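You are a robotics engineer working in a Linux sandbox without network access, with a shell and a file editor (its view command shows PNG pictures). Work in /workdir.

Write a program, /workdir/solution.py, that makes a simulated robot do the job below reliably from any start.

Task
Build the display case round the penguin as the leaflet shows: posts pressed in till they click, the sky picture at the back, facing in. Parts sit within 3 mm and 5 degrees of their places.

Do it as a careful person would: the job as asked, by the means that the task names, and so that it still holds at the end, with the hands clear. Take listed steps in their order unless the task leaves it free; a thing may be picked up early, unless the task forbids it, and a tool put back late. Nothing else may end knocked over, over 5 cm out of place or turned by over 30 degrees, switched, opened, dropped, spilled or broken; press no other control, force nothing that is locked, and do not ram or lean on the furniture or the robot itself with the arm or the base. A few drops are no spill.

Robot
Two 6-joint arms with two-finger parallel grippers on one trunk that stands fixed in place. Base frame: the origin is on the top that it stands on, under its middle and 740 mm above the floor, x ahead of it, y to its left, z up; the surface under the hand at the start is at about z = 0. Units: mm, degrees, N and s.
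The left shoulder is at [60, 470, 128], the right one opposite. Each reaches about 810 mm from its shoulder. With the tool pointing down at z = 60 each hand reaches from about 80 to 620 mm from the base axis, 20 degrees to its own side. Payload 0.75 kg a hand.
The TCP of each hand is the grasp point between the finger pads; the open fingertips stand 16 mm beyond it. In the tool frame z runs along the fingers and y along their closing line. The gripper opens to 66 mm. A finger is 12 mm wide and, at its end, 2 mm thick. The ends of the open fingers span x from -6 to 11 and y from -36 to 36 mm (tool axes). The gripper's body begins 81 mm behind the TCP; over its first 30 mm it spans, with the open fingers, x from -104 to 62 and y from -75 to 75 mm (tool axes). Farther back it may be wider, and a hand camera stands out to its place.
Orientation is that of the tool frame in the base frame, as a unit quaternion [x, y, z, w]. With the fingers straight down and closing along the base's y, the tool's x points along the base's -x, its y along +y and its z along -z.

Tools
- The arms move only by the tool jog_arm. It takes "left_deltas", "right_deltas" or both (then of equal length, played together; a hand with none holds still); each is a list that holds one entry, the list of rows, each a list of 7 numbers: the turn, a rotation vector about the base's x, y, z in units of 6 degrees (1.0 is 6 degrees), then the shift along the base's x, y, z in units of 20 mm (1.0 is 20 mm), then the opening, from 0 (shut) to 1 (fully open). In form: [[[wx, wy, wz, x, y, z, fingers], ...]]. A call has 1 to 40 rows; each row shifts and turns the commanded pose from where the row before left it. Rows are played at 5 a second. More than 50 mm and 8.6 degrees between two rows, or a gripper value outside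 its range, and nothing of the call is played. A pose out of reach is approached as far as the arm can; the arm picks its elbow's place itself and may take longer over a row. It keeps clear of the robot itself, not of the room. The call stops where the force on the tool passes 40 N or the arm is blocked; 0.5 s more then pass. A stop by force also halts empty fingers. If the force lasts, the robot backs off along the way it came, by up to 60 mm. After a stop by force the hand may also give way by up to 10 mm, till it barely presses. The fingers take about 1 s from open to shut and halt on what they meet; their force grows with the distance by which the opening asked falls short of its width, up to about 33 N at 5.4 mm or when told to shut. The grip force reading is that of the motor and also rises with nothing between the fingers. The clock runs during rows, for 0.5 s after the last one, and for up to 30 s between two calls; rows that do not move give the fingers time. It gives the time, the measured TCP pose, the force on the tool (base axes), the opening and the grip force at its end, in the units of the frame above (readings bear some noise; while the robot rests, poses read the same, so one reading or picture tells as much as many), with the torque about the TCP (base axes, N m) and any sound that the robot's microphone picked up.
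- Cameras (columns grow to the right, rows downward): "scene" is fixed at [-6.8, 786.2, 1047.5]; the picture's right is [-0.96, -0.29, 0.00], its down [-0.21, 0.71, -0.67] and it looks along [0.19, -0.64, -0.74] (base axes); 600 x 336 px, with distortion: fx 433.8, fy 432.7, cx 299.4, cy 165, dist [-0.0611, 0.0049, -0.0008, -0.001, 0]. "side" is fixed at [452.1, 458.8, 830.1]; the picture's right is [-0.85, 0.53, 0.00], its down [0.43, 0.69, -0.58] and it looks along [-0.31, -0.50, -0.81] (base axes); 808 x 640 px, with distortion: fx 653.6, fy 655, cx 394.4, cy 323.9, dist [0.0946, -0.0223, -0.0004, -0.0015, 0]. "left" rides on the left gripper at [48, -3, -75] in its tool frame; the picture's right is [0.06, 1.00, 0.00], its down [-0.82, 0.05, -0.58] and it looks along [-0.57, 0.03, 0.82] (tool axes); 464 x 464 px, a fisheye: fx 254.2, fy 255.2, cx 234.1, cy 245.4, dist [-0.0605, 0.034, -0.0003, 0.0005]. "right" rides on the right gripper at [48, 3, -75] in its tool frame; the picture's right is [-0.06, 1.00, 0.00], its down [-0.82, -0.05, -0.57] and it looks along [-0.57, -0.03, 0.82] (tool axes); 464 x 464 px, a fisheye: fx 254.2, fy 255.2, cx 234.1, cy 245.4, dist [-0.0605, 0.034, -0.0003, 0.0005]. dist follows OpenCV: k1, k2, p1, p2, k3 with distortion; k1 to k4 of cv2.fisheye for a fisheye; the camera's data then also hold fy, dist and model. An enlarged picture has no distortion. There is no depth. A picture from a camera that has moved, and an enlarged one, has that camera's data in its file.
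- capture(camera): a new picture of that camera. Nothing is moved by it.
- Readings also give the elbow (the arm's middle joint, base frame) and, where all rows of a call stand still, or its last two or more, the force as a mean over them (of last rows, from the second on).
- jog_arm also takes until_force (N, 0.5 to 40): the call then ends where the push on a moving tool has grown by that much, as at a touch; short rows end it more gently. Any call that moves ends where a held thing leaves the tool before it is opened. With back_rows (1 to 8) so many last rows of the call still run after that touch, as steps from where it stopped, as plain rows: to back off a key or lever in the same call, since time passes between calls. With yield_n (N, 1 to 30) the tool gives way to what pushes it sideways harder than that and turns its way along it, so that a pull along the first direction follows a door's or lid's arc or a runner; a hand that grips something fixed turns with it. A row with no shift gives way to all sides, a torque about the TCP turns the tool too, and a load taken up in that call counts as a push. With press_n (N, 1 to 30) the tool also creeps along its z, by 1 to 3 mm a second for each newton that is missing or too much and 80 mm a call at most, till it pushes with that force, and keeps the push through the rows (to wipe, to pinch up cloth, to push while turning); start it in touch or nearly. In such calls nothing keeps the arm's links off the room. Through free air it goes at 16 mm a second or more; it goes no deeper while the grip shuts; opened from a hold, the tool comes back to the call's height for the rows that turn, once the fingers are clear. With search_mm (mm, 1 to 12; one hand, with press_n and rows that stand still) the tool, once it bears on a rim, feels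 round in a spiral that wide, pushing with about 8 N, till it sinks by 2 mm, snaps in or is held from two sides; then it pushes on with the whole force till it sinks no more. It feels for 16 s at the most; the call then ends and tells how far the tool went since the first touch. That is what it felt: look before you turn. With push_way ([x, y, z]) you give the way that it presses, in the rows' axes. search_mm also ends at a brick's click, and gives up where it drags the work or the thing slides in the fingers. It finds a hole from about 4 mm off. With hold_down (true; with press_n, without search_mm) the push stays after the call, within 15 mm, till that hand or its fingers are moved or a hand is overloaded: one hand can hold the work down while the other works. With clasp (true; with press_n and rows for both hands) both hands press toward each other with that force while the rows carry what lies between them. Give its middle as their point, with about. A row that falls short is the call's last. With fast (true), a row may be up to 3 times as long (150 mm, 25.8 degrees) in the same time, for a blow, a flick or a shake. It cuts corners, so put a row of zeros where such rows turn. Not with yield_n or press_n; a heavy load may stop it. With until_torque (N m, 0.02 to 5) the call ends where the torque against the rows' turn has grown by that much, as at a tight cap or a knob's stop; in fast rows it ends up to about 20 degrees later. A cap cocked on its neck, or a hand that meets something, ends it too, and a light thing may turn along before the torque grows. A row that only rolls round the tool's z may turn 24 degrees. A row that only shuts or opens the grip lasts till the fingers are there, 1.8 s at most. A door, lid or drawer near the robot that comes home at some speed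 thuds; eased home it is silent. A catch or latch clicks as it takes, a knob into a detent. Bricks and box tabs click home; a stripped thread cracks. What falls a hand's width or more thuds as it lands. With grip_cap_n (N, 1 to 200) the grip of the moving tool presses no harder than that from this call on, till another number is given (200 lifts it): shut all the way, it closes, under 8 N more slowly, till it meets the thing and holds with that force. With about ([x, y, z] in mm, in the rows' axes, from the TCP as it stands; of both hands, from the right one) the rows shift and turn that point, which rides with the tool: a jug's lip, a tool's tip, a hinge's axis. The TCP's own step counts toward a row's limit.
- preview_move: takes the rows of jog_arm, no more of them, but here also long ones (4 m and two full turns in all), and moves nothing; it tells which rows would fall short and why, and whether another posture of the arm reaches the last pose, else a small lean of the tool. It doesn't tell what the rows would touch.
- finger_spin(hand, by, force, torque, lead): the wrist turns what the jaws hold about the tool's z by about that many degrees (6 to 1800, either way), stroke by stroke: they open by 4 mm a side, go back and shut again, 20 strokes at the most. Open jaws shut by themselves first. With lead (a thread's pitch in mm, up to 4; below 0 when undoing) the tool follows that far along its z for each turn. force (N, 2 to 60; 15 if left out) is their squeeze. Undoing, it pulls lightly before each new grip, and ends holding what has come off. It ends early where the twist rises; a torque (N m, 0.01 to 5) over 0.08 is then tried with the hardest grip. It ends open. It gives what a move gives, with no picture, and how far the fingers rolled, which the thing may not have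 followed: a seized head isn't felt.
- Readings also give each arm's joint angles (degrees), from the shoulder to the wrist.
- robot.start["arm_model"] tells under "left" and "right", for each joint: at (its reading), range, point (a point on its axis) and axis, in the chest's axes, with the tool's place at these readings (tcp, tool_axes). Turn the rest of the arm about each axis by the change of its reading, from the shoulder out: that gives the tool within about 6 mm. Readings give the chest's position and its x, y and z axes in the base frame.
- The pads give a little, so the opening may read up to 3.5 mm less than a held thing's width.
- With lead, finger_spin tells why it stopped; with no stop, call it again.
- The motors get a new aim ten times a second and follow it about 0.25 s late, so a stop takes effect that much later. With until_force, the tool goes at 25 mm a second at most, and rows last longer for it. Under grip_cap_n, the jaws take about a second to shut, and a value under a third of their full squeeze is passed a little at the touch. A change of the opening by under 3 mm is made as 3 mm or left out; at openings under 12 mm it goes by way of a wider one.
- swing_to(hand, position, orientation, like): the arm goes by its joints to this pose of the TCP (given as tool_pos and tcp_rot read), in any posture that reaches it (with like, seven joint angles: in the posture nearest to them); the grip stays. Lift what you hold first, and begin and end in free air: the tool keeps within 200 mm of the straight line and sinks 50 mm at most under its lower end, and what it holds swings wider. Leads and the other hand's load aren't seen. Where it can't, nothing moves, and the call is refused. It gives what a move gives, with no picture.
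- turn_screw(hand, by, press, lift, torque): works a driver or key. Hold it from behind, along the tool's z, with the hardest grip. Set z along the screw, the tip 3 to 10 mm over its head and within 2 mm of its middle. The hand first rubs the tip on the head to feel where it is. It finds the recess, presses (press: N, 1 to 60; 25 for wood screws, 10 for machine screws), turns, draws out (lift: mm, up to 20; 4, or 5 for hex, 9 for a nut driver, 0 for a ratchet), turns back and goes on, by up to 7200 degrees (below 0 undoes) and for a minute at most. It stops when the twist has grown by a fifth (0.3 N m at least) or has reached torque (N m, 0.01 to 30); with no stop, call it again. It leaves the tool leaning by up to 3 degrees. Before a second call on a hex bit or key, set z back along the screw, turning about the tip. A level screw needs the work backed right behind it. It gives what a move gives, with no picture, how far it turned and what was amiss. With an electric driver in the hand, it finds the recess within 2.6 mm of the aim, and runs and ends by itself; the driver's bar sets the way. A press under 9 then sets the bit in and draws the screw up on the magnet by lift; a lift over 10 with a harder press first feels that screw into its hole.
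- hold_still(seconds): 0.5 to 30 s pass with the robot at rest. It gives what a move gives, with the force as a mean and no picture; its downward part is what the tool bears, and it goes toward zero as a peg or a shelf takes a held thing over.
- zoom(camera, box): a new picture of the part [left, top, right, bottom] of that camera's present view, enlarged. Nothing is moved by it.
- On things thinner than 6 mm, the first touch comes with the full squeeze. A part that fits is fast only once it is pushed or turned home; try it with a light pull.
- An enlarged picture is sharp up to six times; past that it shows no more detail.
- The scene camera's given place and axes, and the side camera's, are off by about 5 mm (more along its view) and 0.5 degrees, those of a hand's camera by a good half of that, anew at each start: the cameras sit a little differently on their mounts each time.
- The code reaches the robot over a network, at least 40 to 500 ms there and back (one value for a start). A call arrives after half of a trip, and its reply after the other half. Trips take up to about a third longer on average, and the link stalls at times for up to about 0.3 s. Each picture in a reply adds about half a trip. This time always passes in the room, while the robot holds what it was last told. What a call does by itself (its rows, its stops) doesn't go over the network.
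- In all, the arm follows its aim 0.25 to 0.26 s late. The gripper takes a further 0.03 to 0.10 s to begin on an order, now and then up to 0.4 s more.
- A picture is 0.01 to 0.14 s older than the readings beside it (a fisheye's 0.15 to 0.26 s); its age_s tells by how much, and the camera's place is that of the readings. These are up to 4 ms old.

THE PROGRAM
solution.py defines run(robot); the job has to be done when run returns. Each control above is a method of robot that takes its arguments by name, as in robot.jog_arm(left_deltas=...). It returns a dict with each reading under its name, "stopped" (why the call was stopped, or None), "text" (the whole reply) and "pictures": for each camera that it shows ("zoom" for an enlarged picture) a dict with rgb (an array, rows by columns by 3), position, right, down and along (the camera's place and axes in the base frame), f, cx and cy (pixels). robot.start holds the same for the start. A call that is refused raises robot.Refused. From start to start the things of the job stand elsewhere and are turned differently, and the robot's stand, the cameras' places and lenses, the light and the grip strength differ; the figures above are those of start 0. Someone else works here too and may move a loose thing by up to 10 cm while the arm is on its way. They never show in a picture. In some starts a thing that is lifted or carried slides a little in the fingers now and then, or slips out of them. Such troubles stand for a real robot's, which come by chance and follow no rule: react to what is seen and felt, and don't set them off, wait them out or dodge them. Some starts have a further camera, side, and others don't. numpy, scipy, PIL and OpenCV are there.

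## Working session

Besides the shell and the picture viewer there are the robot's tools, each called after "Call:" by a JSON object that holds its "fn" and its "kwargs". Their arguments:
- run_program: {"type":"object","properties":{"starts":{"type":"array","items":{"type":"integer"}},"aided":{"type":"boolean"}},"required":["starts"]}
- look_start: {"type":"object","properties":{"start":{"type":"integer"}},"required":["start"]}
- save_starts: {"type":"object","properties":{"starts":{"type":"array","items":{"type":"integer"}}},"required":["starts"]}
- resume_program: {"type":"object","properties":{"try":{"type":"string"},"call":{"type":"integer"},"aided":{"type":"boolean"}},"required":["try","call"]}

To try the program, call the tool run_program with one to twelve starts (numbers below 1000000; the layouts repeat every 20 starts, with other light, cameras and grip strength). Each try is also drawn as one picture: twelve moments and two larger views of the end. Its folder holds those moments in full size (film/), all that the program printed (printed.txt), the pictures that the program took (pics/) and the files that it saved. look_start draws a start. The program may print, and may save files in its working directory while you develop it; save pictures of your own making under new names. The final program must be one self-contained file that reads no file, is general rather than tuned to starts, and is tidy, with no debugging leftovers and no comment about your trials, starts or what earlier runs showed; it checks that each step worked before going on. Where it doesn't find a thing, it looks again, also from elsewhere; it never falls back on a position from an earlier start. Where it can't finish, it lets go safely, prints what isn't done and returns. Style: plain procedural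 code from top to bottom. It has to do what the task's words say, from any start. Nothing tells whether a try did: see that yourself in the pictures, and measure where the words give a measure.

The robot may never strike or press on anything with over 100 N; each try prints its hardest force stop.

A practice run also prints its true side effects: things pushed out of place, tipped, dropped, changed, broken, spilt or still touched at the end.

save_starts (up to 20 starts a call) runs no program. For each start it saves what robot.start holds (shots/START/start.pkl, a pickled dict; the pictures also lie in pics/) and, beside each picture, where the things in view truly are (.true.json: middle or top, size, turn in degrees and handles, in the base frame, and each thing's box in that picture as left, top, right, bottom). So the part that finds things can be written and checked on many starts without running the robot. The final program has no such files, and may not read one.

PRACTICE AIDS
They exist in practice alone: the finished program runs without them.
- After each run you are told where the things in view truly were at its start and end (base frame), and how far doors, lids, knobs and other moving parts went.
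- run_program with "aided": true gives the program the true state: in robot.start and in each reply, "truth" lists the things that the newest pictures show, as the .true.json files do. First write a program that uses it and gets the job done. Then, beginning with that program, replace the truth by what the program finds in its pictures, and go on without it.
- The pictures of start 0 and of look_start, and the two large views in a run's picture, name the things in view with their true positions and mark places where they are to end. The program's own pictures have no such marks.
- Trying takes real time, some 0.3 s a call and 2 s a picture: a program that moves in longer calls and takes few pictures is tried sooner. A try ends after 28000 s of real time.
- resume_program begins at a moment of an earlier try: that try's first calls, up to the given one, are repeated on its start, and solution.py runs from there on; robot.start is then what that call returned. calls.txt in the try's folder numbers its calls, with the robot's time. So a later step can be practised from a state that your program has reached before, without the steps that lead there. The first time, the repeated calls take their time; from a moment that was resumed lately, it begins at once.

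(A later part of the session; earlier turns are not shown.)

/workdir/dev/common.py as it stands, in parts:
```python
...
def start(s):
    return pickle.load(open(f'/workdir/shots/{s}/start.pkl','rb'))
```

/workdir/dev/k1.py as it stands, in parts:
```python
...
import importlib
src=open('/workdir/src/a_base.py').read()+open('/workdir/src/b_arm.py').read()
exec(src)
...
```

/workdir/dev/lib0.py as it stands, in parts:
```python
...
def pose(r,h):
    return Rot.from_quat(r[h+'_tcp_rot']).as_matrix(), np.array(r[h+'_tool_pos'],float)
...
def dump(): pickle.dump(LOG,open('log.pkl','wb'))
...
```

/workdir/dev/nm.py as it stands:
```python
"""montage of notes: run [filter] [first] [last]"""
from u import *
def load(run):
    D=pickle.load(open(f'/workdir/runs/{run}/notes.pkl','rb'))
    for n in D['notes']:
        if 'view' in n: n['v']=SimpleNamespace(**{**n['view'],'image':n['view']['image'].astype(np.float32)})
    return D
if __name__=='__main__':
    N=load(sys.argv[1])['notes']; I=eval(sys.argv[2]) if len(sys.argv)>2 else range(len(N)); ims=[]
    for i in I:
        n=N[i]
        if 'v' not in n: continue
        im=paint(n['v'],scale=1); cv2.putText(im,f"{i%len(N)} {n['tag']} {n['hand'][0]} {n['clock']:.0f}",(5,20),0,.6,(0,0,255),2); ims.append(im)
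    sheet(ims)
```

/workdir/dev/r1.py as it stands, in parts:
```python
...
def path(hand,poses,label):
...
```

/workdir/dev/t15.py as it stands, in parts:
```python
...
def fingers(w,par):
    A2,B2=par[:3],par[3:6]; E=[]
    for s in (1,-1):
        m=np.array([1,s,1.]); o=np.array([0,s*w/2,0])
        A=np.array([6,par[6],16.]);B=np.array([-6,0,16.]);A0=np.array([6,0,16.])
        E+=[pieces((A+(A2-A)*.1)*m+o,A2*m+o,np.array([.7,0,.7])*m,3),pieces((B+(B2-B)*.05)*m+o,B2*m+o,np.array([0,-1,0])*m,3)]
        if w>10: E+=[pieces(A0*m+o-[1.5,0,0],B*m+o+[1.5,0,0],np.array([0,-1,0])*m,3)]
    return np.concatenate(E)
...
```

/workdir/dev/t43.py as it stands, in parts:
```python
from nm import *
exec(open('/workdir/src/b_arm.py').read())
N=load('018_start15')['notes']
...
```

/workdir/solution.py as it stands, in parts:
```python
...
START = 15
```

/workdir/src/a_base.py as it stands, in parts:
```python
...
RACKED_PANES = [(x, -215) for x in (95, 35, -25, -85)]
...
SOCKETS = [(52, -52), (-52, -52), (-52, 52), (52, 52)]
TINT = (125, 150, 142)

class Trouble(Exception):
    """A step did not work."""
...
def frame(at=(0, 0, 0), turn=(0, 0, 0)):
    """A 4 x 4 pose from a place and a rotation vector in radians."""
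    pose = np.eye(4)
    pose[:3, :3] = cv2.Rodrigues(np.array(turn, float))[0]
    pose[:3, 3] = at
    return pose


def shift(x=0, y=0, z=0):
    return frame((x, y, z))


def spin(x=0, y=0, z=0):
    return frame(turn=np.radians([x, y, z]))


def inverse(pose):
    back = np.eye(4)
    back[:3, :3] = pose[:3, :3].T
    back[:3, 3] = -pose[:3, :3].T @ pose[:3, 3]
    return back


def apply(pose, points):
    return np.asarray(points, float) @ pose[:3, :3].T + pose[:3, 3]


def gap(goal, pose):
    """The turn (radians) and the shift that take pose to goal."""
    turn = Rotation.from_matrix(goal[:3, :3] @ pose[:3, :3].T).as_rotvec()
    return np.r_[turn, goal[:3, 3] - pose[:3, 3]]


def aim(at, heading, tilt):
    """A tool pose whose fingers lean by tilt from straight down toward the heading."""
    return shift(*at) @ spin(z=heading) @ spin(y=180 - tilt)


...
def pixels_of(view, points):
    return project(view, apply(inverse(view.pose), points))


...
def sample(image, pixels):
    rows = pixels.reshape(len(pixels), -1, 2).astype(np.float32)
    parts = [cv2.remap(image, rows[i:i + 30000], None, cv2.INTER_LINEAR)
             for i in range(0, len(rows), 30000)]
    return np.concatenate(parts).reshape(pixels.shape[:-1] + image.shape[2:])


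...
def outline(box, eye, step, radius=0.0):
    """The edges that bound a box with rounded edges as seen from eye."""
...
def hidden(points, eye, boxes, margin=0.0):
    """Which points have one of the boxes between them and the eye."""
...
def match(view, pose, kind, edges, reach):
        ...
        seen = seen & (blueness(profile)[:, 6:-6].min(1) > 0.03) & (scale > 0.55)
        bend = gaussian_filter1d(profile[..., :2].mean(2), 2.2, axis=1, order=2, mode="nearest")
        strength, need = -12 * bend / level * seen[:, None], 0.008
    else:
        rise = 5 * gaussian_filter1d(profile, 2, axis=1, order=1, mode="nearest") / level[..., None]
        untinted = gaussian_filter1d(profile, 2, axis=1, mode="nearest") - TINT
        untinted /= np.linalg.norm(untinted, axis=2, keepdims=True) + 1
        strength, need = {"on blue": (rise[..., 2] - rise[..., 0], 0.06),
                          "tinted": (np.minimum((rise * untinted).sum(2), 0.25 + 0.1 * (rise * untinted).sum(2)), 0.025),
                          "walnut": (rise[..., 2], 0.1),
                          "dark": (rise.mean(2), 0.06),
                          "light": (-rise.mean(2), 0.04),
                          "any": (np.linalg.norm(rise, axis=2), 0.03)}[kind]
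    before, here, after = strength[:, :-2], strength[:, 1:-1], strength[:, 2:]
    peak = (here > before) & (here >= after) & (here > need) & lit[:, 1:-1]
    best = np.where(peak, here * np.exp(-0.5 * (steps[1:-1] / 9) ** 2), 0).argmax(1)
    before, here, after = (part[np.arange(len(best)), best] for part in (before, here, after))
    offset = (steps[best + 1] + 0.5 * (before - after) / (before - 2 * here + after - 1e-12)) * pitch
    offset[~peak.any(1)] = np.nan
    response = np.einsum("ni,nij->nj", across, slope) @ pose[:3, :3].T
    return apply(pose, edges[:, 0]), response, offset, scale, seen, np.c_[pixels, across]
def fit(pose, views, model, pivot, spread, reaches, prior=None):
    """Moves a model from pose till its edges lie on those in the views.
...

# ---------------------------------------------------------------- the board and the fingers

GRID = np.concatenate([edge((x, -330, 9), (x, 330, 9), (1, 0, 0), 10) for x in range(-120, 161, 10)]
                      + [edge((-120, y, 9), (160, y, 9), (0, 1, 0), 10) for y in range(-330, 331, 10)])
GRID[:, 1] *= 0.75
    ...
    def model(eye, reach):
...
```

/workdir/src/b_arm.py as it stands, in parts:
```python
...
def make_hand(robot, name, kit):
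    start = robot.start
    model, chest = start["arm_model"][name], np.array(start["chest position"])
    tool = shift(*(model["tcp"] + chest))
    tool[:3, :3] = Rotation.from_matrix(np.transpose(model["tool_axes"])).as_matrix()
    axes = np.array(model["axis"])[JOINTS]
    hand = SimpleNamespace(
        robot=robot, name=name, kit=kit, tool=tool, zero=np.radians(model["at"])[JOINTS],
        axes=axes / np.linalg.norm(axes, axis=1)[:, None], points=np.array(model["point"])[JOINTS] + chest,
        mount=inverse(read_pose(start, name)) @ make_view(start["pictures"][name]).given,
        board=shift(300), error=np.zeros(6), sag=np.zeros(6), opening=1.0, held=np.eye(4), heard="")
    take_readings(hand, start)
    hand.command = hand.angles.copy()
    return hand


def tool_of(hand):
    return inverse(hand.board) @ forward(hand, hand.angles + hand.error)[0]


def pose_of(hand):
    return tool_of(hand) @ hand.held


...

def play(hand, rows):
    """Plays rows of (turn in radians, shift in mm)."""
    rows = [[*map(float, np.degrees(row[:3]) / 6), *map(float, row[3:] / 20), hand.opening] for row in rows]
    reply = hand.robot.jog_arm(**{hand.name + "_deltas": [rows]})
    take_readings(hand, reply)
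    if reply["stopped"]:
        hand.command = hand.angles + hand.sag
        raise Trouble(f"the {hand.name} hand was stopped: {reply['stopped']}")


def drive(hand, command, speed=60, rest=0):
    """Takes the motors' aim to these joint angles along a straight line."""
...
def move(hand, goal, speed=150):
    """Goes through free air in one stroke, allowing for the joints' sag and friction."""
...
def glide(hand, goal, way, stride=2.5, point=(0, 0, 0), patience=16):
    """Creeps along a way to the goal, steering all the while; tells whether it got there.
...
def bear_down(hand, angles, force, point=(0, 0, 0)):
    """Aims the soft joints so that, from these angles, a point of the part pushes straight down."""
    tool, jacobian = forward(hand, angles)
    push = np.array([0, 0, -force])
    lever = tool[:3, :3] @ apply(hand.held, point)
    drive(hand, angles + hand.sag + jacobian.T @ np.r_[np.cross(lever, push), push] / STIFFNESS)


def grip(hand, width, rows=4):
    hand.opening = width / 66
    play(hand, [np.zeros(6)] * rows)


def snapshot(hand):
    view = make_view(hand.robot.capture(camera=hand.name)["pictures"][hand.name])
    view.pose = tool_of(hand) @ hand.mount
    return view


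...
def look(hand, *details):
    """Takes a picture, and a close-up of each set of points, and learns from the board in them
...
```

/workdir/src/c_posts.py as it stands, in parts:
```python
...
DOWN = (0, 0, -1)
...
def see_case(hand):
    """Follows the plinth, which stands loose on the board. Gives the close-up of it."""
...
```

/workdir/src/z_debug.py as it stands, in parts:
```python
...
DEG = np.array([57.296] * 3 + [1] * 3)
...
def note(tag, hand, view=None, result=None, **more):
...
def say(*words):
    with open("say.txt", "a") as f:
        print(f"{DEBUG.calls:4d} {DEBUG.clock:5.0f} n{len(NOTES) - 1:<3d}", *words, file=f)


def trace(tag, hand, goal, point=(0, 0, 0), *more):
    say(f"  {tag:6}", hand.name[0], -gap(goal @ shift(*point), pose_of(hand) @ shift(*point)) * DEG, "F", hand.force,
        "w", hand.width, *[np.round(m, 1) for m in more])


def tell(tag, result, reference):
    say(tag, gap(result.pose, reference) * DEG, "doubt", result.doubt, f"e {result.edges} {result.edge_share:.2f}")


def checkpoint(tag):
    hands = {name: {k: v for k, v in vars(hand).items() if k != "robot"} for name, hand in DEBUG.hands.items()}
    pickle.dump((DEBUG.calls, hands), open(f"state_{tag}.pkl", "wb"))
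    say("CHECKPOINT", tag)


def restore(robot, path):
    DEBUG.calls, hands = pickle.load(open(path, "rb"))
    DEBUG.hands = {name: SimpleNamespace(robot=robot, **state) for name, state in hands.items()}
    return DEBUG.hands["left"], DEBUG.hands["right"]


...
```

View /workdir/dev/t.png

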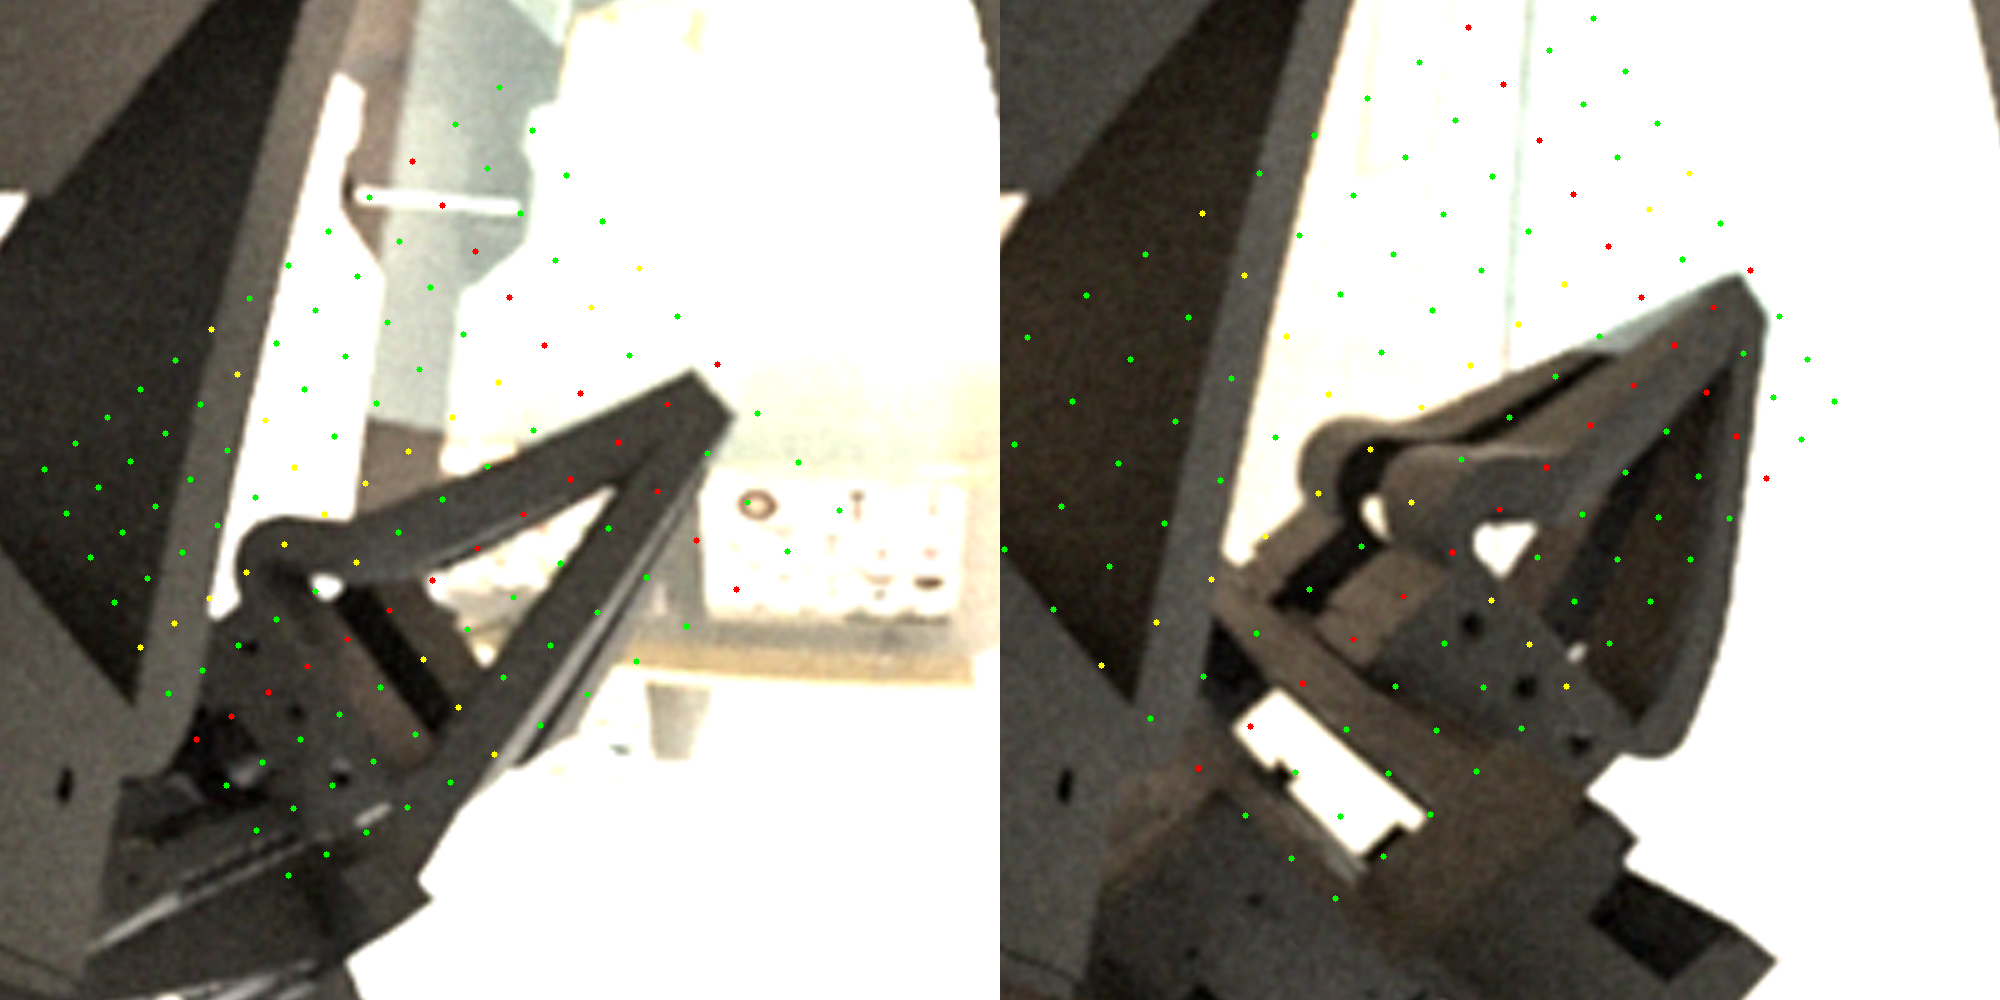

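```bash
cd /workdir/src; python3 - <<'E'
s=open('a_base.py').read()
s=s.replace('''"tinted": (np.minimum((rise * untinted).sum(2), 0.25 + 0.1 * (rise * untinted).sum(2)), 0.025),''','''"tinted": ((rise * untinted).sum(2), 4 / level),''')
s=s.replace('''"any": (np.linalg.norm(rise, axis=2), 0.03)}[kind]''','''"any": (np.linalg.norm(rise, axis=2), 5 / level)}[kind]''')
s=s.replace('''TINT = (125, 150, 142)''','''SET_POSTS = [(x - 8, y - 8, 31, x + 8, y + 8, 141) for x, y in SOCKETS]
TINT = (120, 142, 132)''')
s=s.replace('''

# ---------------------------------------------------------------- the board and the fingers
''','''

def find_slid(pose, tool, edges, view, before):
    """Where a held part has slid and swung to in the fingers, by what has changed in the picture."""
    change = np.minimum(np.linalg.norm(cv2.GaussianBlur(view.image - before.image, (0, 0), 0.8), axis=2), 25)
    points = np.concatenate([edges[:, 0] + way * edges[:, 2] for way in (-2.5, -1, 1, 2.5)])
    weights = np.repeat([1, 1, -1, -1], len(edges))
    ahead = np.cross(tool[:3, 1], (0, 0, 1))
    shifts = np.array([along * ahead + (0, 0, up) for along in range(-8, 9) for up in range(-26, 7)])
    guesses = []
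    for swing in np.arange(-14, 14.1, 1):
        swung = tool @ spin(y=swing) @ inverse(tool) @ pose
        scores = sample(change, pixels_of(view, apply(swung, points) + shifts[:, None])) @ weights
        scores = scores / len(edges) - 0.05 * np.linalg.norm(shifts, axis=1) - 0.05 * abs(swing)
        guesses.append((scores.max(), shift(*shifts[scores.argmax()]) @ swung))
    return max(guesses, key=lambda guess: guess[0])[1]


# ---------------------------------------------------------------- the board and the fingers
''')
open('a_base.py','w').write(s)
s=open('b_arm.py').read()
s=s.replace('''def play(hand, rows):''','''def stretch(hand, tool):
    """How far the wrist is from the shoulder with the tool at this pose."""
    return np.linalg.norm(apply(hand.board @ tool, (0, 0, -200)) - hand.shoulder)


def play(hand, rows):''')
s=s.replace('''        board=shift(300), error''','''        shoulder=np.array(model["point"][1]) + chest, board=shift(300), error''')
open('b_arm.py','w').write(s)
E
python3 - <<'E'
import pickle,numpy as np
s=pickle.load(open('/workdir/shots/0/start.pkl','rb'))
print(s['arm_model']['left'], s['chest position'])
E
```

```text
{'at': [51.18, 12.08, 0.0, 73.56, 0.04, 95.29, 50.9], 'range': [[-175.0, 175.0], [-104.0, 70.0], [0.0, 0.0], [2.0, 178.0], [-175.0, 175.0], [-105.0, 126.0], [-175.0, 175.0]], 'point': [[60.0, 470.0, -48.0], [60.0, 470.0, 0.0], [60.0, 470.0, 0.0], [135.9, 375.7, 280.9], [260.9, 220.3, 296.1], [323.4, 142.7, 303.7], [322.3, 144.0, 199.0]], 'axis': [[0.0, 0.0, -1.0], [0.7791, 0.6269, 0.0], [0.0, 0.0, 0.0], [0.7791, 0.6269, 0.0], [-0.6251, 0.7768, -0.0759], [0.7791, 0.6269, -0.0006], [0.0107, -0.0123, 0.9999]], 'slides': [False, False, False, False, False, False, False], 'tcp': [321.4, 145.1, 104.0], 'tool_axes': [[-0.9999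, 0.004, 0.0099], [0.0042, 0.9999, 0.0123], [-0.0099, 0.0123, -0.9999]]} [0.1, -0.0, 128.0]
```

```bash
cd /workdir/src; cat > d_panes.py <<'E'


# ---------------------------------------------------------------- the panes
# A pane's frame has its origin in the middle of its lower edge, x along that edge and z up.
# A slot is the pose of a pane that is just entering its grooves.

SLOTS = {"back": shift(52, 0, 141) @ spin(z=90), "right": shift(0, -52, 141),
         "left": shift(0, 52, 141), "front": shift(-52, 0, 141) @ spin(z=90)}
PANE = (-48, -1.5, 0, 48, 1.5, 109)
FAR, NEAR = (48, 0, 0), (-48, 0, 0)
PANE_LEAN = spin(y=4)


def racked_pane(hand, place):
    return shift(*place, 13) @ spin(z=90 if hand.name == "right" else -90)


def pane_hold(tilt):
    """The deepest hold at this tilt that keeps the fingers off the post under them."""
    return aim((0, 0, 55 + 0.9 * tilt), 0, tilt)


def plan_pane(hands, place, slot):
    """The hand and the hold that take a pane to its slot without stretching an arm too far."""
    plans = []
    for hand in hands:
        poses = shift(z=35) @ racked_pane(hand, place), hand.kit.case @ slot @ shift(z=12) @ PANE_LEAN
        for tilt in range(39, 55, 3):
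            farthest = max(stretch(hand, pose @ pane_hold(tilt)) for pose in poses)
            plans.append((max(farthest, 550) + 0.5 * tilt, hand, pane_hold(tilt)))
    return min(plans, key=lambda plan: plan[0])[1:]


def take_pane(hand, place, hold):
    pane = racked_pane(hand, place)
    move(hand, pane @ shift(-30, 0, 140) @ hold)
    move(hand, pane @ shift(-30, 0, 90) @ hold)
    look(hand)
    grip(hand, 30, 1)
    move(hand, pane @ shift(-15, 0, 40) @ hold, 80)
    look(hand)
    glide(hand, pane @ hold, pane[:3, :3] @ (15, 0, -40), 6)
    grip(hand, 8, 3)
    grip(hand, 0, 4)
    trace("taken", hand, pane @ hold, (0, 0, 0), hand.reply[hand.name + "_grasp_force"])
    hand.held = inverse(tool_of(hand)) @ pane
    move(hand, shift(z=35) @ pane, 40)
    move(hand, shift(0, 20 if hand.name == "left" else 0, 155) @ pane)


def watch(hand, place):
    """Sends an empty hand to look down at a place on top of the case from its own side."""
    move(hand, shift(*place) @ spin(z=-55 if hand.name == "left" else 55) @ aim((-135, 0, 85), 0, 38))


def posts_model(slot):
    """The upper outlines of the two posts beside a slot."""
    pair = sorted(SET_POSTS, key=lambda box: np.hypot(box[0] + 8 - slot[0, 3], box[1] + 8 - slot[1, 3]))[:2]

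    def model(eye, reach):
        edges = np.concatenate([outline(box, eye, 4, 0.5) for box in pair])
        edges = edges[(edges[:, 0, 2] > 80) & (edges[:, 0, 2] < 140)]
        return [("any", edges[~hidden(edges[:, 0] + edges[:, 2], eye, SET_POSTS)])]

    return model


def pane_model(placing, kind):
    """The lower outline of a pane that has this pose in the case's frame."""
    def model(eye, reach):
        edges = outline(PANE, eye, 4, 0.3)
        edges = edges[edges[:, 0, 2] < 70]
        return [(kind, edges[~hidden(apply(placing, edges[:, 0]), apply(placing, eye), SET_POSTS, 1)])]

    return model


def see_held_pane(hand, other, slot, kind, before):
    """Finds, from both hands' cameras, where the posts stand and how the pane sits in the fingers."""
    kit = hand.kit
    own = look(hand, apply(kit.case @ slot, [(52, -14, -25), (52, 14, -25), (48, 0, 50)]))[1]
    wide, close = look(other, apply(kit.case @ slot, [(x, 0, z) for x in (-64, 64) for z in (-25, 50)]))
    posts = fit(kit.case, [own, close], posts_model(slot), (kit.case @ slot)[:3, 3],
                (0.01, 0.01, 1, 2, 2, 0.01), (3, 2, 1.5, 1))
    tell("posts", posts, kit.case)
    kit.case = posts.pose
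    pane = pose_of(hand)
    model = pane_model(inverse(kit.case) @ pane, kind)
    guess = find_slid(pane, tool_of(hand), model(apply(inverse(pane), wide.pose[:3, 3]), 0)[0][1], wide, before)
    say("slid", gap(inverse(pane) @ guess, np.eye(4)) * DEG)
    result = fit(guess, [own, close], model, guess[:3, 3], (0.7, 0.7, 0.7, 1.5, 1.5, 1.5), (2, 1.5, 1, 0.8))
    say("pane", gap(inverse(pane) @ result.pose, np.eye(4)) * DEG, result.doubt, result.edges, round(result.edge_share, 2))
    note("pane", hand, None, result)
    hand.held = inverse(tool_of(hand)) @ result.pose


def enter_slot(hand, slot):
    """Leads a leaning pane in by its far corner, then by its near one; tells whether it went in."""
    def leaning(corner, along, height):
        return slot @ shift(along, 0, height) @ PANE_LEAN @ shift(*-np.array(corner))

    glide(hand, leaning(FAR, 47.4, 0.5), DOWN, 3, FAR)
    if not glide(hand, leaning(FAR, 47.4, -4.5), DOWN, 1.6, FAR, 9):
        return False
    return glide(hand, leaning(NEAR, -47.6, -5), DOWN, 1.6, NEAR, 9)


def lower_pane(hand, slot):
    """Sets an entered pane upright and lowers it onto the plinth."""
    glide(hand, slot @ shift(z=-25), DOWN, 4)
    glide(hand, slot @ shift(z=-100), DOWN, 10, patience=20)
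    glide(hand, slot @ shift(z=-112), DOWN, 3, patience=8)
    bear_down(hand, hand.angles, 0)
    trace("seated", hand, slot @ shift(z=-110))


def set_pane(hand, other, slot, kind, before):
    kit = hand.kit
    move(hand, kit.case @ slot @ shift(z=32))
    look(hand)
    for attempt in range(4):
        move(hand, kit.case @ slot @ shift(z=32) @ PANE_LEAN, 60)
        move(hand, kit.case @ slot @ shift(z=20) @ PANE_LEAN, 60)
        see_held_pane(hand, other, slot, kind, before)
        if enter_slot(hand, kit.case @ slot):
            break
        say("NOT IN")
        look(other, apply(kit.case @ slot, [(x, 0, z) for x in (-64, 64) for z in (-25, 50)]))
    else:
        raise Trouble("pane does not go in")
    lower_pane(hand, kit.case @ slot)
    hand.held = np.eye(4)
    grip(hand, 20, 4)
    move(hand, kit.case @ slot @ shift(-10, 0, 60) @ inverse(kit.case @ slot) @ pose_of(hand), 80)
    grip(hand, 66, 1)
    move(hand, kit.case @ slot @ shift(-20, 0, 60) @ inverse(kit.case @ slot) @ pose_of(hand))


def fit_pane(left, right, place, side, kind):
    slot, kit = SLOTS[side], left.kit
    hand, hold = plan_pane([left, right] if side == "left" else [right], place, slot)
    other = left if hand is right else right
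    say("PANE", side, hand.name, hold[:3, 3])
    if hand is left:
        move(right, aim((-150, -380, 270), 30, 20))
        take_pane(hand, place, hold)
        move(hand, kit.case @ shift(-70, 60, 175) @ spin(z=-45))
        watch(other, (kit.case @ slot)[:3, 3])
        before = snapshot(other)
    else:
        watch(other, (kit.case @ slot)[:3, 3])
        take_pane(hand, place, hold)
        before = snapshot(other)
    note("before", other, before)
    set_pane(hand, other, slot, kind, before)
E
cat > x5.py <<'E'


def job(robot):
    left, right = restore(robot, '/workdir/runs/017_start%d/state_post3.pkl' % START)
    left.shoulder, right.shoulder = np.array([60, 470, 128]), np.array([60, -470, 128])
    grip(left, 66, 1)
    move(left, aim((20, 200, 240), -90, 34))
    see_case(left)
    move(right, aim((0, -260, 240), 90, 40))
    fit_pane(left, right, RACKED_PANES[0], "back", "any")
    checkpoint("back")
    fit_pane(left, right, RACKED_PANES[1], "right", "tinted")
    checkpoint("right")
    see_case(left)
E
cat a_base.py b_arm.py c_posts.py d_panes.py z_debug.py x5.py > ../solution.py; echo "START = 15" >> ../solution.py; python3 -c "
import sys; sys.path.insert(0,'/workdir'); import solution"
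```

```text
(no output)
```

Call:
{"fn": "resume_program", "kwargs": {"try": "017_start15", "call": 202}}

```text
start 15: the program ran to its end; ended at 396 s after 157 calls; force stops 1, the hardest at 47 N; side effects: case pane is still touched; picture: runs/019_start15/film.png
truly, at the start (base frame, mm): sky pane middle [370.0, -215.0, 68.0], turned -90.0 degrees; clear pane middle [310.0, -215.0, 68.0], turned -90.0 degrees; clear pane middle [250.0, -215.0, 68.0], turned -90.0 degrees; clear pane middle [190.0, -215.0, 68.0], turned -90.0 degrees; case lid middle [247.0, 255.0, 22.0], turned -10.0 degrees; grooved corner post middle [355.0, 290.0, 75.0], turned -90.0 degrees; grooved corner post middle [355.0, 235.0, 75.0], turned -90.0 degrees; grooved corner post middle [355.0, 180.0, 75.0], turned -90.0 degrees; grooved corner post middle [355.0, 125.0, 75.0], turned -90.0 degrees; penguin plinth middle [275.0, 0.0, 54.0], turned -90.0 degrees; blue work board middle [295.0, 0.0, 16.0], turned -90.0 degrees; display case leaflet middle [590.0, 2.0, 133.0], turned -89.0 degrees; clay doughnut middle [240.0, 580.0, 9.0], turned 90.0 degrees
truly, at the end (base frame, mm): sky pane middle [329.0, 2.0, 86.0], turned -88.0 degrees; clear pane middle [273.0, -50.0, 170.0], turned -178.0 degrees; clear pane middle [250.0, -215.0, 68.0], turned -90.0 degrees; clear pane middle [190.0, -215.0, 68.0], turned -90.0 degrees; case lid middle [247.0, 255.0, 22.0], turned -10.0 degrees; grooved corner post middle [331.0, -50.0, 83.0], turned -88.0 degrees; grooved corner post middle [227.0, -53.0, 83.0], turned -88.0 degrees; grooved corner post middle [223.0, 51.0, 83.0], turned -88.0 degrees; grooved corner post middle [327.0, 54.0, 83.0], turned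 -88.0 degrees; penguin plinth middle [277.0, 0.0, 54.0], turned -88.0 degrees; blue work board middle [295.0, 0.0, 16.0], turned -90.0 degrees; display case leaflet middle [590.0, 2.0, 133.0], turned -89.0 degrees
TROUBLE the right hand was stopped: stopped in row 2 (right hand): the force on the tool passed its limit at 47 N (the readings are from after the stop); the commanded pose is now the measured one
```

```bash
cd /workdir/dev; cut -c1-150 ../runs/019_start15/say.txt | awk '!/glide/ || NR>12' | sed 's/  */ /g' | head -170
```

```text
 206 235 n1 case [ 0. -0. 0.47 0.17 0.08 -0. ] doubt [0.01 0.01 0.08 0.08 0.08 0.01] e 37 0.60
 207 237 n1 PANE back right [ 0. 0. 90.1]
 225 257 n3 taken r [ 0.1 0.02 0.05 -0.92 0.24 -0.21] F [-0.2 -0.8 1.6] w 2.0 30.0
 236 267 n9 posts [ 0. -0. -0.19 0.07 0. -0. ] doubt [0.01 0.01 0.04 0.06 0.09 0.01] e 58 0.89
 236 267 n9 slid [ 0. -2. -0. 1.54 -0.03 -5.1 ]
 236 267 n9 pane [-0.11 -1.11 -0.18 0.99 0.97 -3.4 ] [0.1 0.13 0.05 0.05 0.09 0.07] 71 1.0
 237 269 n10 glide r [ 0.47 0.29 -0.08 -2.02 1.02 10.61] F [4.8 6.3 1.6] w 2.0 0.8
 238 270 n10 glide r [ 0.73 0.13 0.13 -1.49 1.36 7.8 ] F [4.4 6. 1.8] w 2.0 0.9
 239 271 n10 glide r [ 0.73 0.13 0.13 -1.29 1.16 8. ] F [2.7 4.1 0.7] w 2.0 4.1
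 240 272 n10 glide r [ 0.54 -0.04 0.16 -1.13 0.35 6.58] F [1.6 1.6 0.9] w 2.0 5.7
 241 273 n10 glide r [ 0.44 -0.14 0.23 -0.9 -0.21 4.01] F [2.8 4.4 2.1] w 2.0 6.1
 242 274 n10 glide r [ 0.39 -0.08 0.33 -0.67 -0.49 2.26] F [1.9 2.2 1.4] w 2.0 6.2
 243 275 n10 glide r [ 0.46 -0.16 0.3 -0.22 -0.37 1.82] F [3.1 3.7 1.3] w 2.0 6.9
 244 276 n10 glide r [ 0.36 0.03 -0.05 0.01 -0.84 1.65] F [ 0.3 0.6 -0.1] w 2.0 8.0
 245 277 n10 glide r [ 0.37 -0.1 -0.18 0.42 -0.81 1.67] F [-1.6 -2.1 -1.8] w 2.0 9.2
 246 278 n10 glide r [ 0.37 -0.1 -0.18 0.52 -0.81 1.77] F [-1. -2.8 -0.6] w 2.0 10.5
 247 279 n10 glide r [ 0.52 -0.26 -0.23 1.42 0.04 1.77] F [1.3 1.9 1. ] w 2.0 11.7
 248 280 n10 glide r [ 0.33 -0.43 -0.19 1.58 -0.27 1.15] F [ 0.5 0.5 -0.2] w 2.0 12.3
 249 281 n10 glide r [ 0.36 -0.45 -0.12 0.56 0.18 1.27] F [ 0.2 -0.7 0.3] w 2.0 13.6
 250 282 n10 glide r [ 0.18 -0.38 -0.34 0.69 -0.02 -0.76] F [1.9 2.1 1.6] w 2.0 12.7
 251 283 n10 glide r [ 0.34 -0.32 0.01 -0.46 0.47 2.45] F [ 0.1 -1. 1. ] w 2.0 0
 252 284 n10 glide r [ 0.27 -0.24 0.04 -0.81 0.35 2.4 ] F [-3.1 -2.6 -1.1] w 2.0 1.1
 253 285 n10 glide r [ 0.2 -0.16 0.07 -0.76 -0.18 1.44] F [0.7 1. 1.9] w 2.0 1.4
 254 286 n10 glide r [ 0.2 -0.16 0.07 -0.76 -0.18 1.24] F [-1.2 -1.4 1.6] w 2.0 2.4
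 255 287 n10 glide r [ 0.35 -0.22 0.22 -0.48 0.19 0.25] F [1.8 1.9 1. ] w 2.0 2.6
 256 288 n10 glide r [ 0.43 -0.3 0.2 0.37 -0.2 6.29] F [-0.4 -0.9 1.2] w 2.0 1.0
 257 289 n10 glide r [ 0.2 -0.21 0.22 0.56 -0.56 4.99] F [-0.5 -0.7 0.6] w 2.0 1.3
 258 290 n10 glide r [ 0.12 -0.08 0.1 0.24 -0.57 2.66] F [0. 1. 2.2] w 2.0 0.6
 259 291 n10 glide r [ 0.17 -0.19 0.16 0.26 -0.58 1.12] F [0.7 0.8 1.6] w 2.0 0.3
 260 292 n10 glide r [ 0.02 -0.18 0.16 0.65 -0.82 -0.74] F [0.9 1.1 1.6] w 2.0 0
 261 293 n10 glide r [-3.27 0.55 -0.16 0.66 -0.84 0.23] F [2.6 3.6 1.2] w 2.0 0
 262 294 n10 glide r [-1.92 0.26 -0. -0.16 -0.97 63.65] F [4.9 5.7 1.4] w 2.0 0
 263 295 n10 glide r [-0.82 0.09 0.11 -0.09 -0.43 53.9 ] F [4.9 5. 0.7] w 2.0 0.2
 264 296 n10 glide r [-0.38 0.15 0.13 -0.5 0.11 47.57] F [3.9 4.3 0.8] w 2.0 3.9
 265 297 n10 glide r [-0.03 -0.07 0.23 0.04 0.21 42.16] F [2.7 2.3 1.2] w 2.0 8.5
 266 298 n10 glide r [ 0.37 -0.34 0.22 0.37 0.3 35.66] F [3.1 1.7 1.3] w 2.0 12.0
 267 298 n10 glide r [ 0.61 -0.55 0.07 0.8 0.12 29.76] F [0.2 0.3 2.2] w 2.0 16.1
 268 300 n10 glide r [ 0.69 -0.63 0.06 0.9 0.17 20.64] F [0. 0.1 1.6] w 2.0 17.0
 269 300 n10 glide r [ 0.63 -0.39 0.15 0.4 -0.02 12.19] F [1.6 0.6 1. ] w 2.0 17.8
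 270 302 n10 glide r [ 0.12 -0.11 -0.08 0.23 -0.74 6.05] F [ 0.9 -1.7 1.7] w 2.0 17.2
 271 302 n10 glide r [-0.06 -0.08 -0.15 0.26 -0.53 1.73] F [1.3 0.2 2.5] w 2.0 15.6
 272 303 n10 glide r [-0.03 -0.1 -0.07 0.2 -0.28 1.43] F [0.4 0.2 2. ] w 2.0 16.5
 273 304 n10 glide r [-0.06 -0.13 0.01 -0.06 -0.51 -0.27] F [1.4 0.6 1.5] w 2.0 16.0
 274 305 n10 glide r [-0.07 -0.23 -0.19 0.19 -1.02 9.13] F [ 1.5 -0.6 1.9] w 2.0 0.4
 275 306 n10 glide r [ 0.04 -0.13 -0.24 -0.2 0.37 5. ] F [ 1.8 -1.1 2.6] w 2.0 0
 276 307 n10 glide r [ 0.22 -0.16 -0.17 0.15 0.37 2.99] F [1.8 0. 3.2] w 2.0 0.2
 277 308 n10 glide r [ 0.3 -0.09 -0.14 0.03 0.39 2.58] F [ 0.7 -0.2 2.3] w 2.0 1.2
 278 309 n10 glide r [ 0.37 -0.17 -0.17 -0.04 0.52 2.09] F [ 0.1 -1.8 4.6] w 2.0 1.9
 279 310 n10 glide r [ 0.37 -0.17 -0.17 0.06 0.72 1.98] F [ 0.9 -1.7 4.1] w 2.0 3.0
 280 311 n10 glide r [ 0.53 -0.17 -0.17 0.27 1.07 1.88] F [ 1. -2.2 6.5] w 2.0 4.1
 281 312 n10 glide r [ 0.63 -0.07 -0.23 0.1 1.34 1.88] F [-1.5 -2.2 6.6] w 2.0 5.3
 282 313 n10 glide r [ 0.55 -0.15 -0.25 0.32 1.21 1.78] F [ 0.1 -2.6 9. ] w 2.0 6.4
 283 314 n10 glide r [ 0.47 -0.17 -0.43 0.35 1.18 1.89] F [-2.5 -3.5 6.1] w 2.0 7.7
 284 315 n10 glide r [ 0.55 -0.15 -0.25 0.32 1.21 1.78] F [ 0.8 -1.5 9.7] w 2.0 8.8
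 285 316 n10 seated r [ 0.64 -0.18 0.08 0.09 -0.16 -0.12] F [ 4.2 6.3 -1.7] w 2.0
 289 323 n10 CHECKPOINT back
 289 323 n10 PANE right right [ 0. 0. 90.1]
 297 332 n12 glide r [ -0.47 0.23 0.21 -0.87 -13.56 33.16] F [ 0.3 -0.1 1.5] w 29.9 0
 298 334 n12 glide r [ -0.39 0.15 0.19 -1.31 -11.12 27.83] F [1.2 0.1 1.1] w 29.9 0.2
 299 334 n12 glide r [-0.36 0.18 0.12 -0.05 -8.99 22.77] F [-0.7 -0.6 2. ] w 29.9 0.7
 300 336 n12 glide r [-0.15 0.04 -0.26 0.59 -6.74 16.94] F [-0.5 0.1 1.6] w 29.9 0.4
 301 336 n12 glide r [-0.05 -0.01 -0.36 -0.66 -4. 11.01] F [ 1. -0.7 2.4] w 29.9 0
 302 337 n12 glide r [-0.14 0.04 -0.24 -0.01 -1.87 5.76] F [ 0.9 -0.9 1.7] w 29.9 0
 303 338 n12 glide r [-0.03 0.15 -0.29 -0.42 -1.36 3.74] F [ 0.5 -0.8 2.2] w 29.9 0.7
 304 339 n12 glide r [-0.03 0.14 -0.29 -0.24 -0.45 2.83] F [0.3 0.2 1.2] w 29.9 1.3
 305 340 n12 glide r [-0.04 -0.06 -0.19 -0.15 0.06 1.82] F [0.6 0.7 2.4] w 29.9 1.4
 306 341 n12 glide r [-0.04 -0.06 -0.18 -0.26 0.17 -0.09] F [0.7 1.1 2.6] w 29.9 0.8
 308 344 n12 taken r [ 0.03 -0.12 0.23 -0.47 0.46 -1.11] F [-0.9 -0.9 2.7] w 2.0 29.9
 319 356 n18 posts [-0. -0. -0.09 -0.12 -0.12 -0. ] doubt [0.01 0.01 0.1 0.07 0.1 0.01] e 62 0.84
 319 356 n18 slid [ 0. -0. 0. 2.38 0.02 -5.86]
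 319 356 n18 pane [ 0.02 0.55 -0.49 2.55 1.05 -4.75] [0.15 0.1 0.11 0.11 0.12 0.08] 66 0.92
 320 358 n19 glide r [-0.19 0.23 -0.49 3.59 0.19 7.34] F [1.2 5.4 1.2] w 2.0 0
 321 359 n19 glide r [ 0.06 -0.25 -0.53 3.48 0.12 7.17] F [1.4 6.5 4. ] w 2.0 2.8
 322 360 n19 glide r [ 0.31 -0.51 -0.56 3.52 -0.15 7.12] F [2.5 4.7 6.1] w 2.0 5.8
 323 361 n19 glide r [ 0.45 -0.73 -0.63 3.29 -0.65 7.23] F [2.5 4.1 3.4] w 2.0 8.9
 324 362 n19 glide r [ 0.64 -0.64 -0.08 1.43 0.32 5.98] F [1.7 4.3 7.1] w 2.0 10.6
 325 363 n19 glide r [ 0.68 -0.54 0.18 0.55 1.09 5.69] F [0.2 3.4 8.2] w 2.0 13.0
 326 364 n19 glide r [ 0.68 -0.54 0.18 0.05 1.19 5.4 ] F [0.6 3.5 8.5] w 2.0 15.3
 327 365 n19 glide r [ 0.51 -0.55 0.37 -2.77 0.97 3.61] F [-0.8 2.5 10.3] w 2.0 15.9
 328 366 n19 glide r [ 0.59 -0.08 0.53 -4.64 1.5 2.61] F [-2. -1.8 6.8] w 2.0 16.6
 329 367 n19 glide r [ 0.45 -0.04 0.6 -4.6 1.31 7.57] F [-2.4 -3.3 7. ] w 2.0 1.6
 330 368 n19 glide r [ 0.55 -0.05 0.64 -4.5 1.72 7.58] F [-3.4 -0.1 9. ] w 2.0 3.2
 331 369 n19 glide r [ 0.55 -0.05 0.64 -4.4 1.92 7.58] F [-4. -1.8 10.9] w 2.0 4.8
 332 370 n19 glide r [ 0.51 -0.05 0.75 -3.11 3.15 5.66] F [-4.7 -4.5 9.7] w 2.0 4.4
 333 371 n19 glide r [ 0.18 -0.03 0.29 -0.61 1.26 3.11] F [-3.3 -1. 9.5] w 2.0 3.5
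 334 372 n19 glide r [ 0.04 0.09 0.38 -0.48 0.8 0.51] F [-2.9 1.7 9.6] w 2.0 2.3
 335 373 n19 glide r [ 0.18 0.08 0.31 -0.82 0.17 6.25] F [-2.9 0.8 9.6] w 2.0 0.0
 336 374 n19 glide r [ 0.18 0.08 0.32 -0.52 0.08 4.35] F [-2.6 1.6 9.2] w 2.0 0
 337 374 n19 glide r [ 0.22 0.09 0.22 -0.53 0.34 3.45] F [-2.3 1. 7.8] w 2.0 0.7
 338 376 n19 glide r [ 0.29 0.08 0.37 -0.42 0.33 2.75] F [-3.3 2.7 12.8] w 2.0 1.6
 339 376 n19 glide r [ 0.43 0.08 0.3 -0.31 0.43 2.45] F [-2.9 1.7 12.7] w 2.0 2.5
 340 378 n19 glide r [ 0.47 0.08 0.19 -0.21 0.58 2.26] F [-2.9 1. 11.9] w 2.0 3.5
 341 378 n19 glide r [ 0.58 -0.07 0.22 0.11 0.94 1.74] F [-4.5 -0.6 11.9] w 2.0 4.2
 342 379 n19 glide r [ 0.25 -0.17 0.11 -0.34 0.33 0.95] F [-3.6 -1.7 11.7] w 2.0 4.6
 343 380 n19 glide r [ 0.14 -0.27 0.08 -0.39 0.5 0.46] F [-4.5 -2.3 13.3] w 2.0 5.3
 344 381 n19 glide r [ 0.01 2.16 0.29 0.14 0.89 12.82] F [-3.5 1.1 16. ] w 2.0 0
 345 382 n19 glide r [ 0.43 0.95 0.44 -0.67 1.4 11.96] F [-5.8 1.7 17.9] w 2.0 3.1
 346 384 n19 glide r [ 0.64 0.32 0.51 -0.8 1.42 11.15] F [-5.5 -0.5 19.2] w 2.0 6.3
 347 385 n19 glide r [ 0.75 0.32 0.56 -0.71 1.82 9.25] F [-6.7 0.5 20.2] w 2.0 8.4
 348 386 n19 glide r [ 0.48 -0.16 0.95 -1.28 1.64 8.5 ] F [-7.6 0. 22.5] w 2.0 11.7
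 349 386 n19 glide r [ 0.6 -0.31 0.99 -2.57 2.55 7.22] F [-8.9 0. 26.9] w 2.0 14.2
 350 388 n19 glide r [ 0.55 -0.42 1.1 -2.81 2.61 6.43] F [-8.9 -2.7 25.3] w 2.0 16.7
 351 388 n19 glide r [ 0.69 -0.54 1.42 -4.27 4.21 77.04] F [-11.6 -1.7 33. ] w 2.3 5.6
 352 390 n19 glide r [ 1.14 -0.57 1.23 -4.72 4.79 72.46] F [-13.3 -6.9 32.1] w 2.3 11.0
 353 390 n19 glide r [ 1.11 -0.52 1.02 -4.61 4.7 65.22] F [-13.7 -6.9 33.7] w 2.6 13.8
 354 391 n19 glide r [ 0.19 -0.01 0.61 -3.38 2.46 51.35] F [-14.1 -6. 31.4] w 2.3 9.9
 355 392 n19 glide r [ 0.38 0.22 0.48 -4.47 3.05 41.28] F [-16.1 -5.9 32.3] w 2.6 9.8
 356 393 n19 glide r [ 0.44 0. 0.67 -1.85 3.08 32.15] F [-14.1 -6.9 33.5] w 2.3 10.7
 357 394 n19 glide r [ 0.8 -0.24 0.35 1.73 3.67 24.94] F [-12.4 -4.1 33.8] w 2.3 13.5
 358 395 n19 glide r [ 1.09 -0.74 0.23 5.1 4.15 17.86] F [-11.1 -3. 34.8] w 2.0 16.4
 359 396 n19 !! right None stopped in row 2 (right hand): the force on the tool passed its limit at 47 N (the readings are from after the stop);
 359 396 n19 TROUBLE the right hand was stopped: stopped in row 2 (right hand): the force on the tool passed its limit at 47 N (the readings are fr
```

```bash
cd /workdir/src; cat > x6.py <<'E'


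def job(robot):
    left, right = restore(robot, '/workdir/runs/019_start15/state_back.pkl')
    hold = pane_hold(39)
    log = []
    for side in ("back", "right"):
        move(right, right.kit.case @ SLOTS[side] @ shift(z=20) @ hold)
        base = right.command.copy()
        for u in [*np.arange(0.1, 1.01, 0.1), *np.arange(0.9, -1.01, -0.1), *np.arange(-0.9, 1.01, 0.1)]:
            drive(right, base + u * np.radians([0.6, 1.6, 1.0, 0.7, 0.8, 0.7]))
            log.append((side, right.command.copy(), right.angles.copy(), right.force.copy()))
    pickle.dump(log, open("log.pkl", "wb"))
E
cat a_base.py b_arm.py c_posts.py d_panes.py z_debug.py x6.py > ../solution.py; cd ../dev; python3 nm.py 019_start15 '[4,6,8,9,13,15,17,18]'
```

```text
(no output)
```

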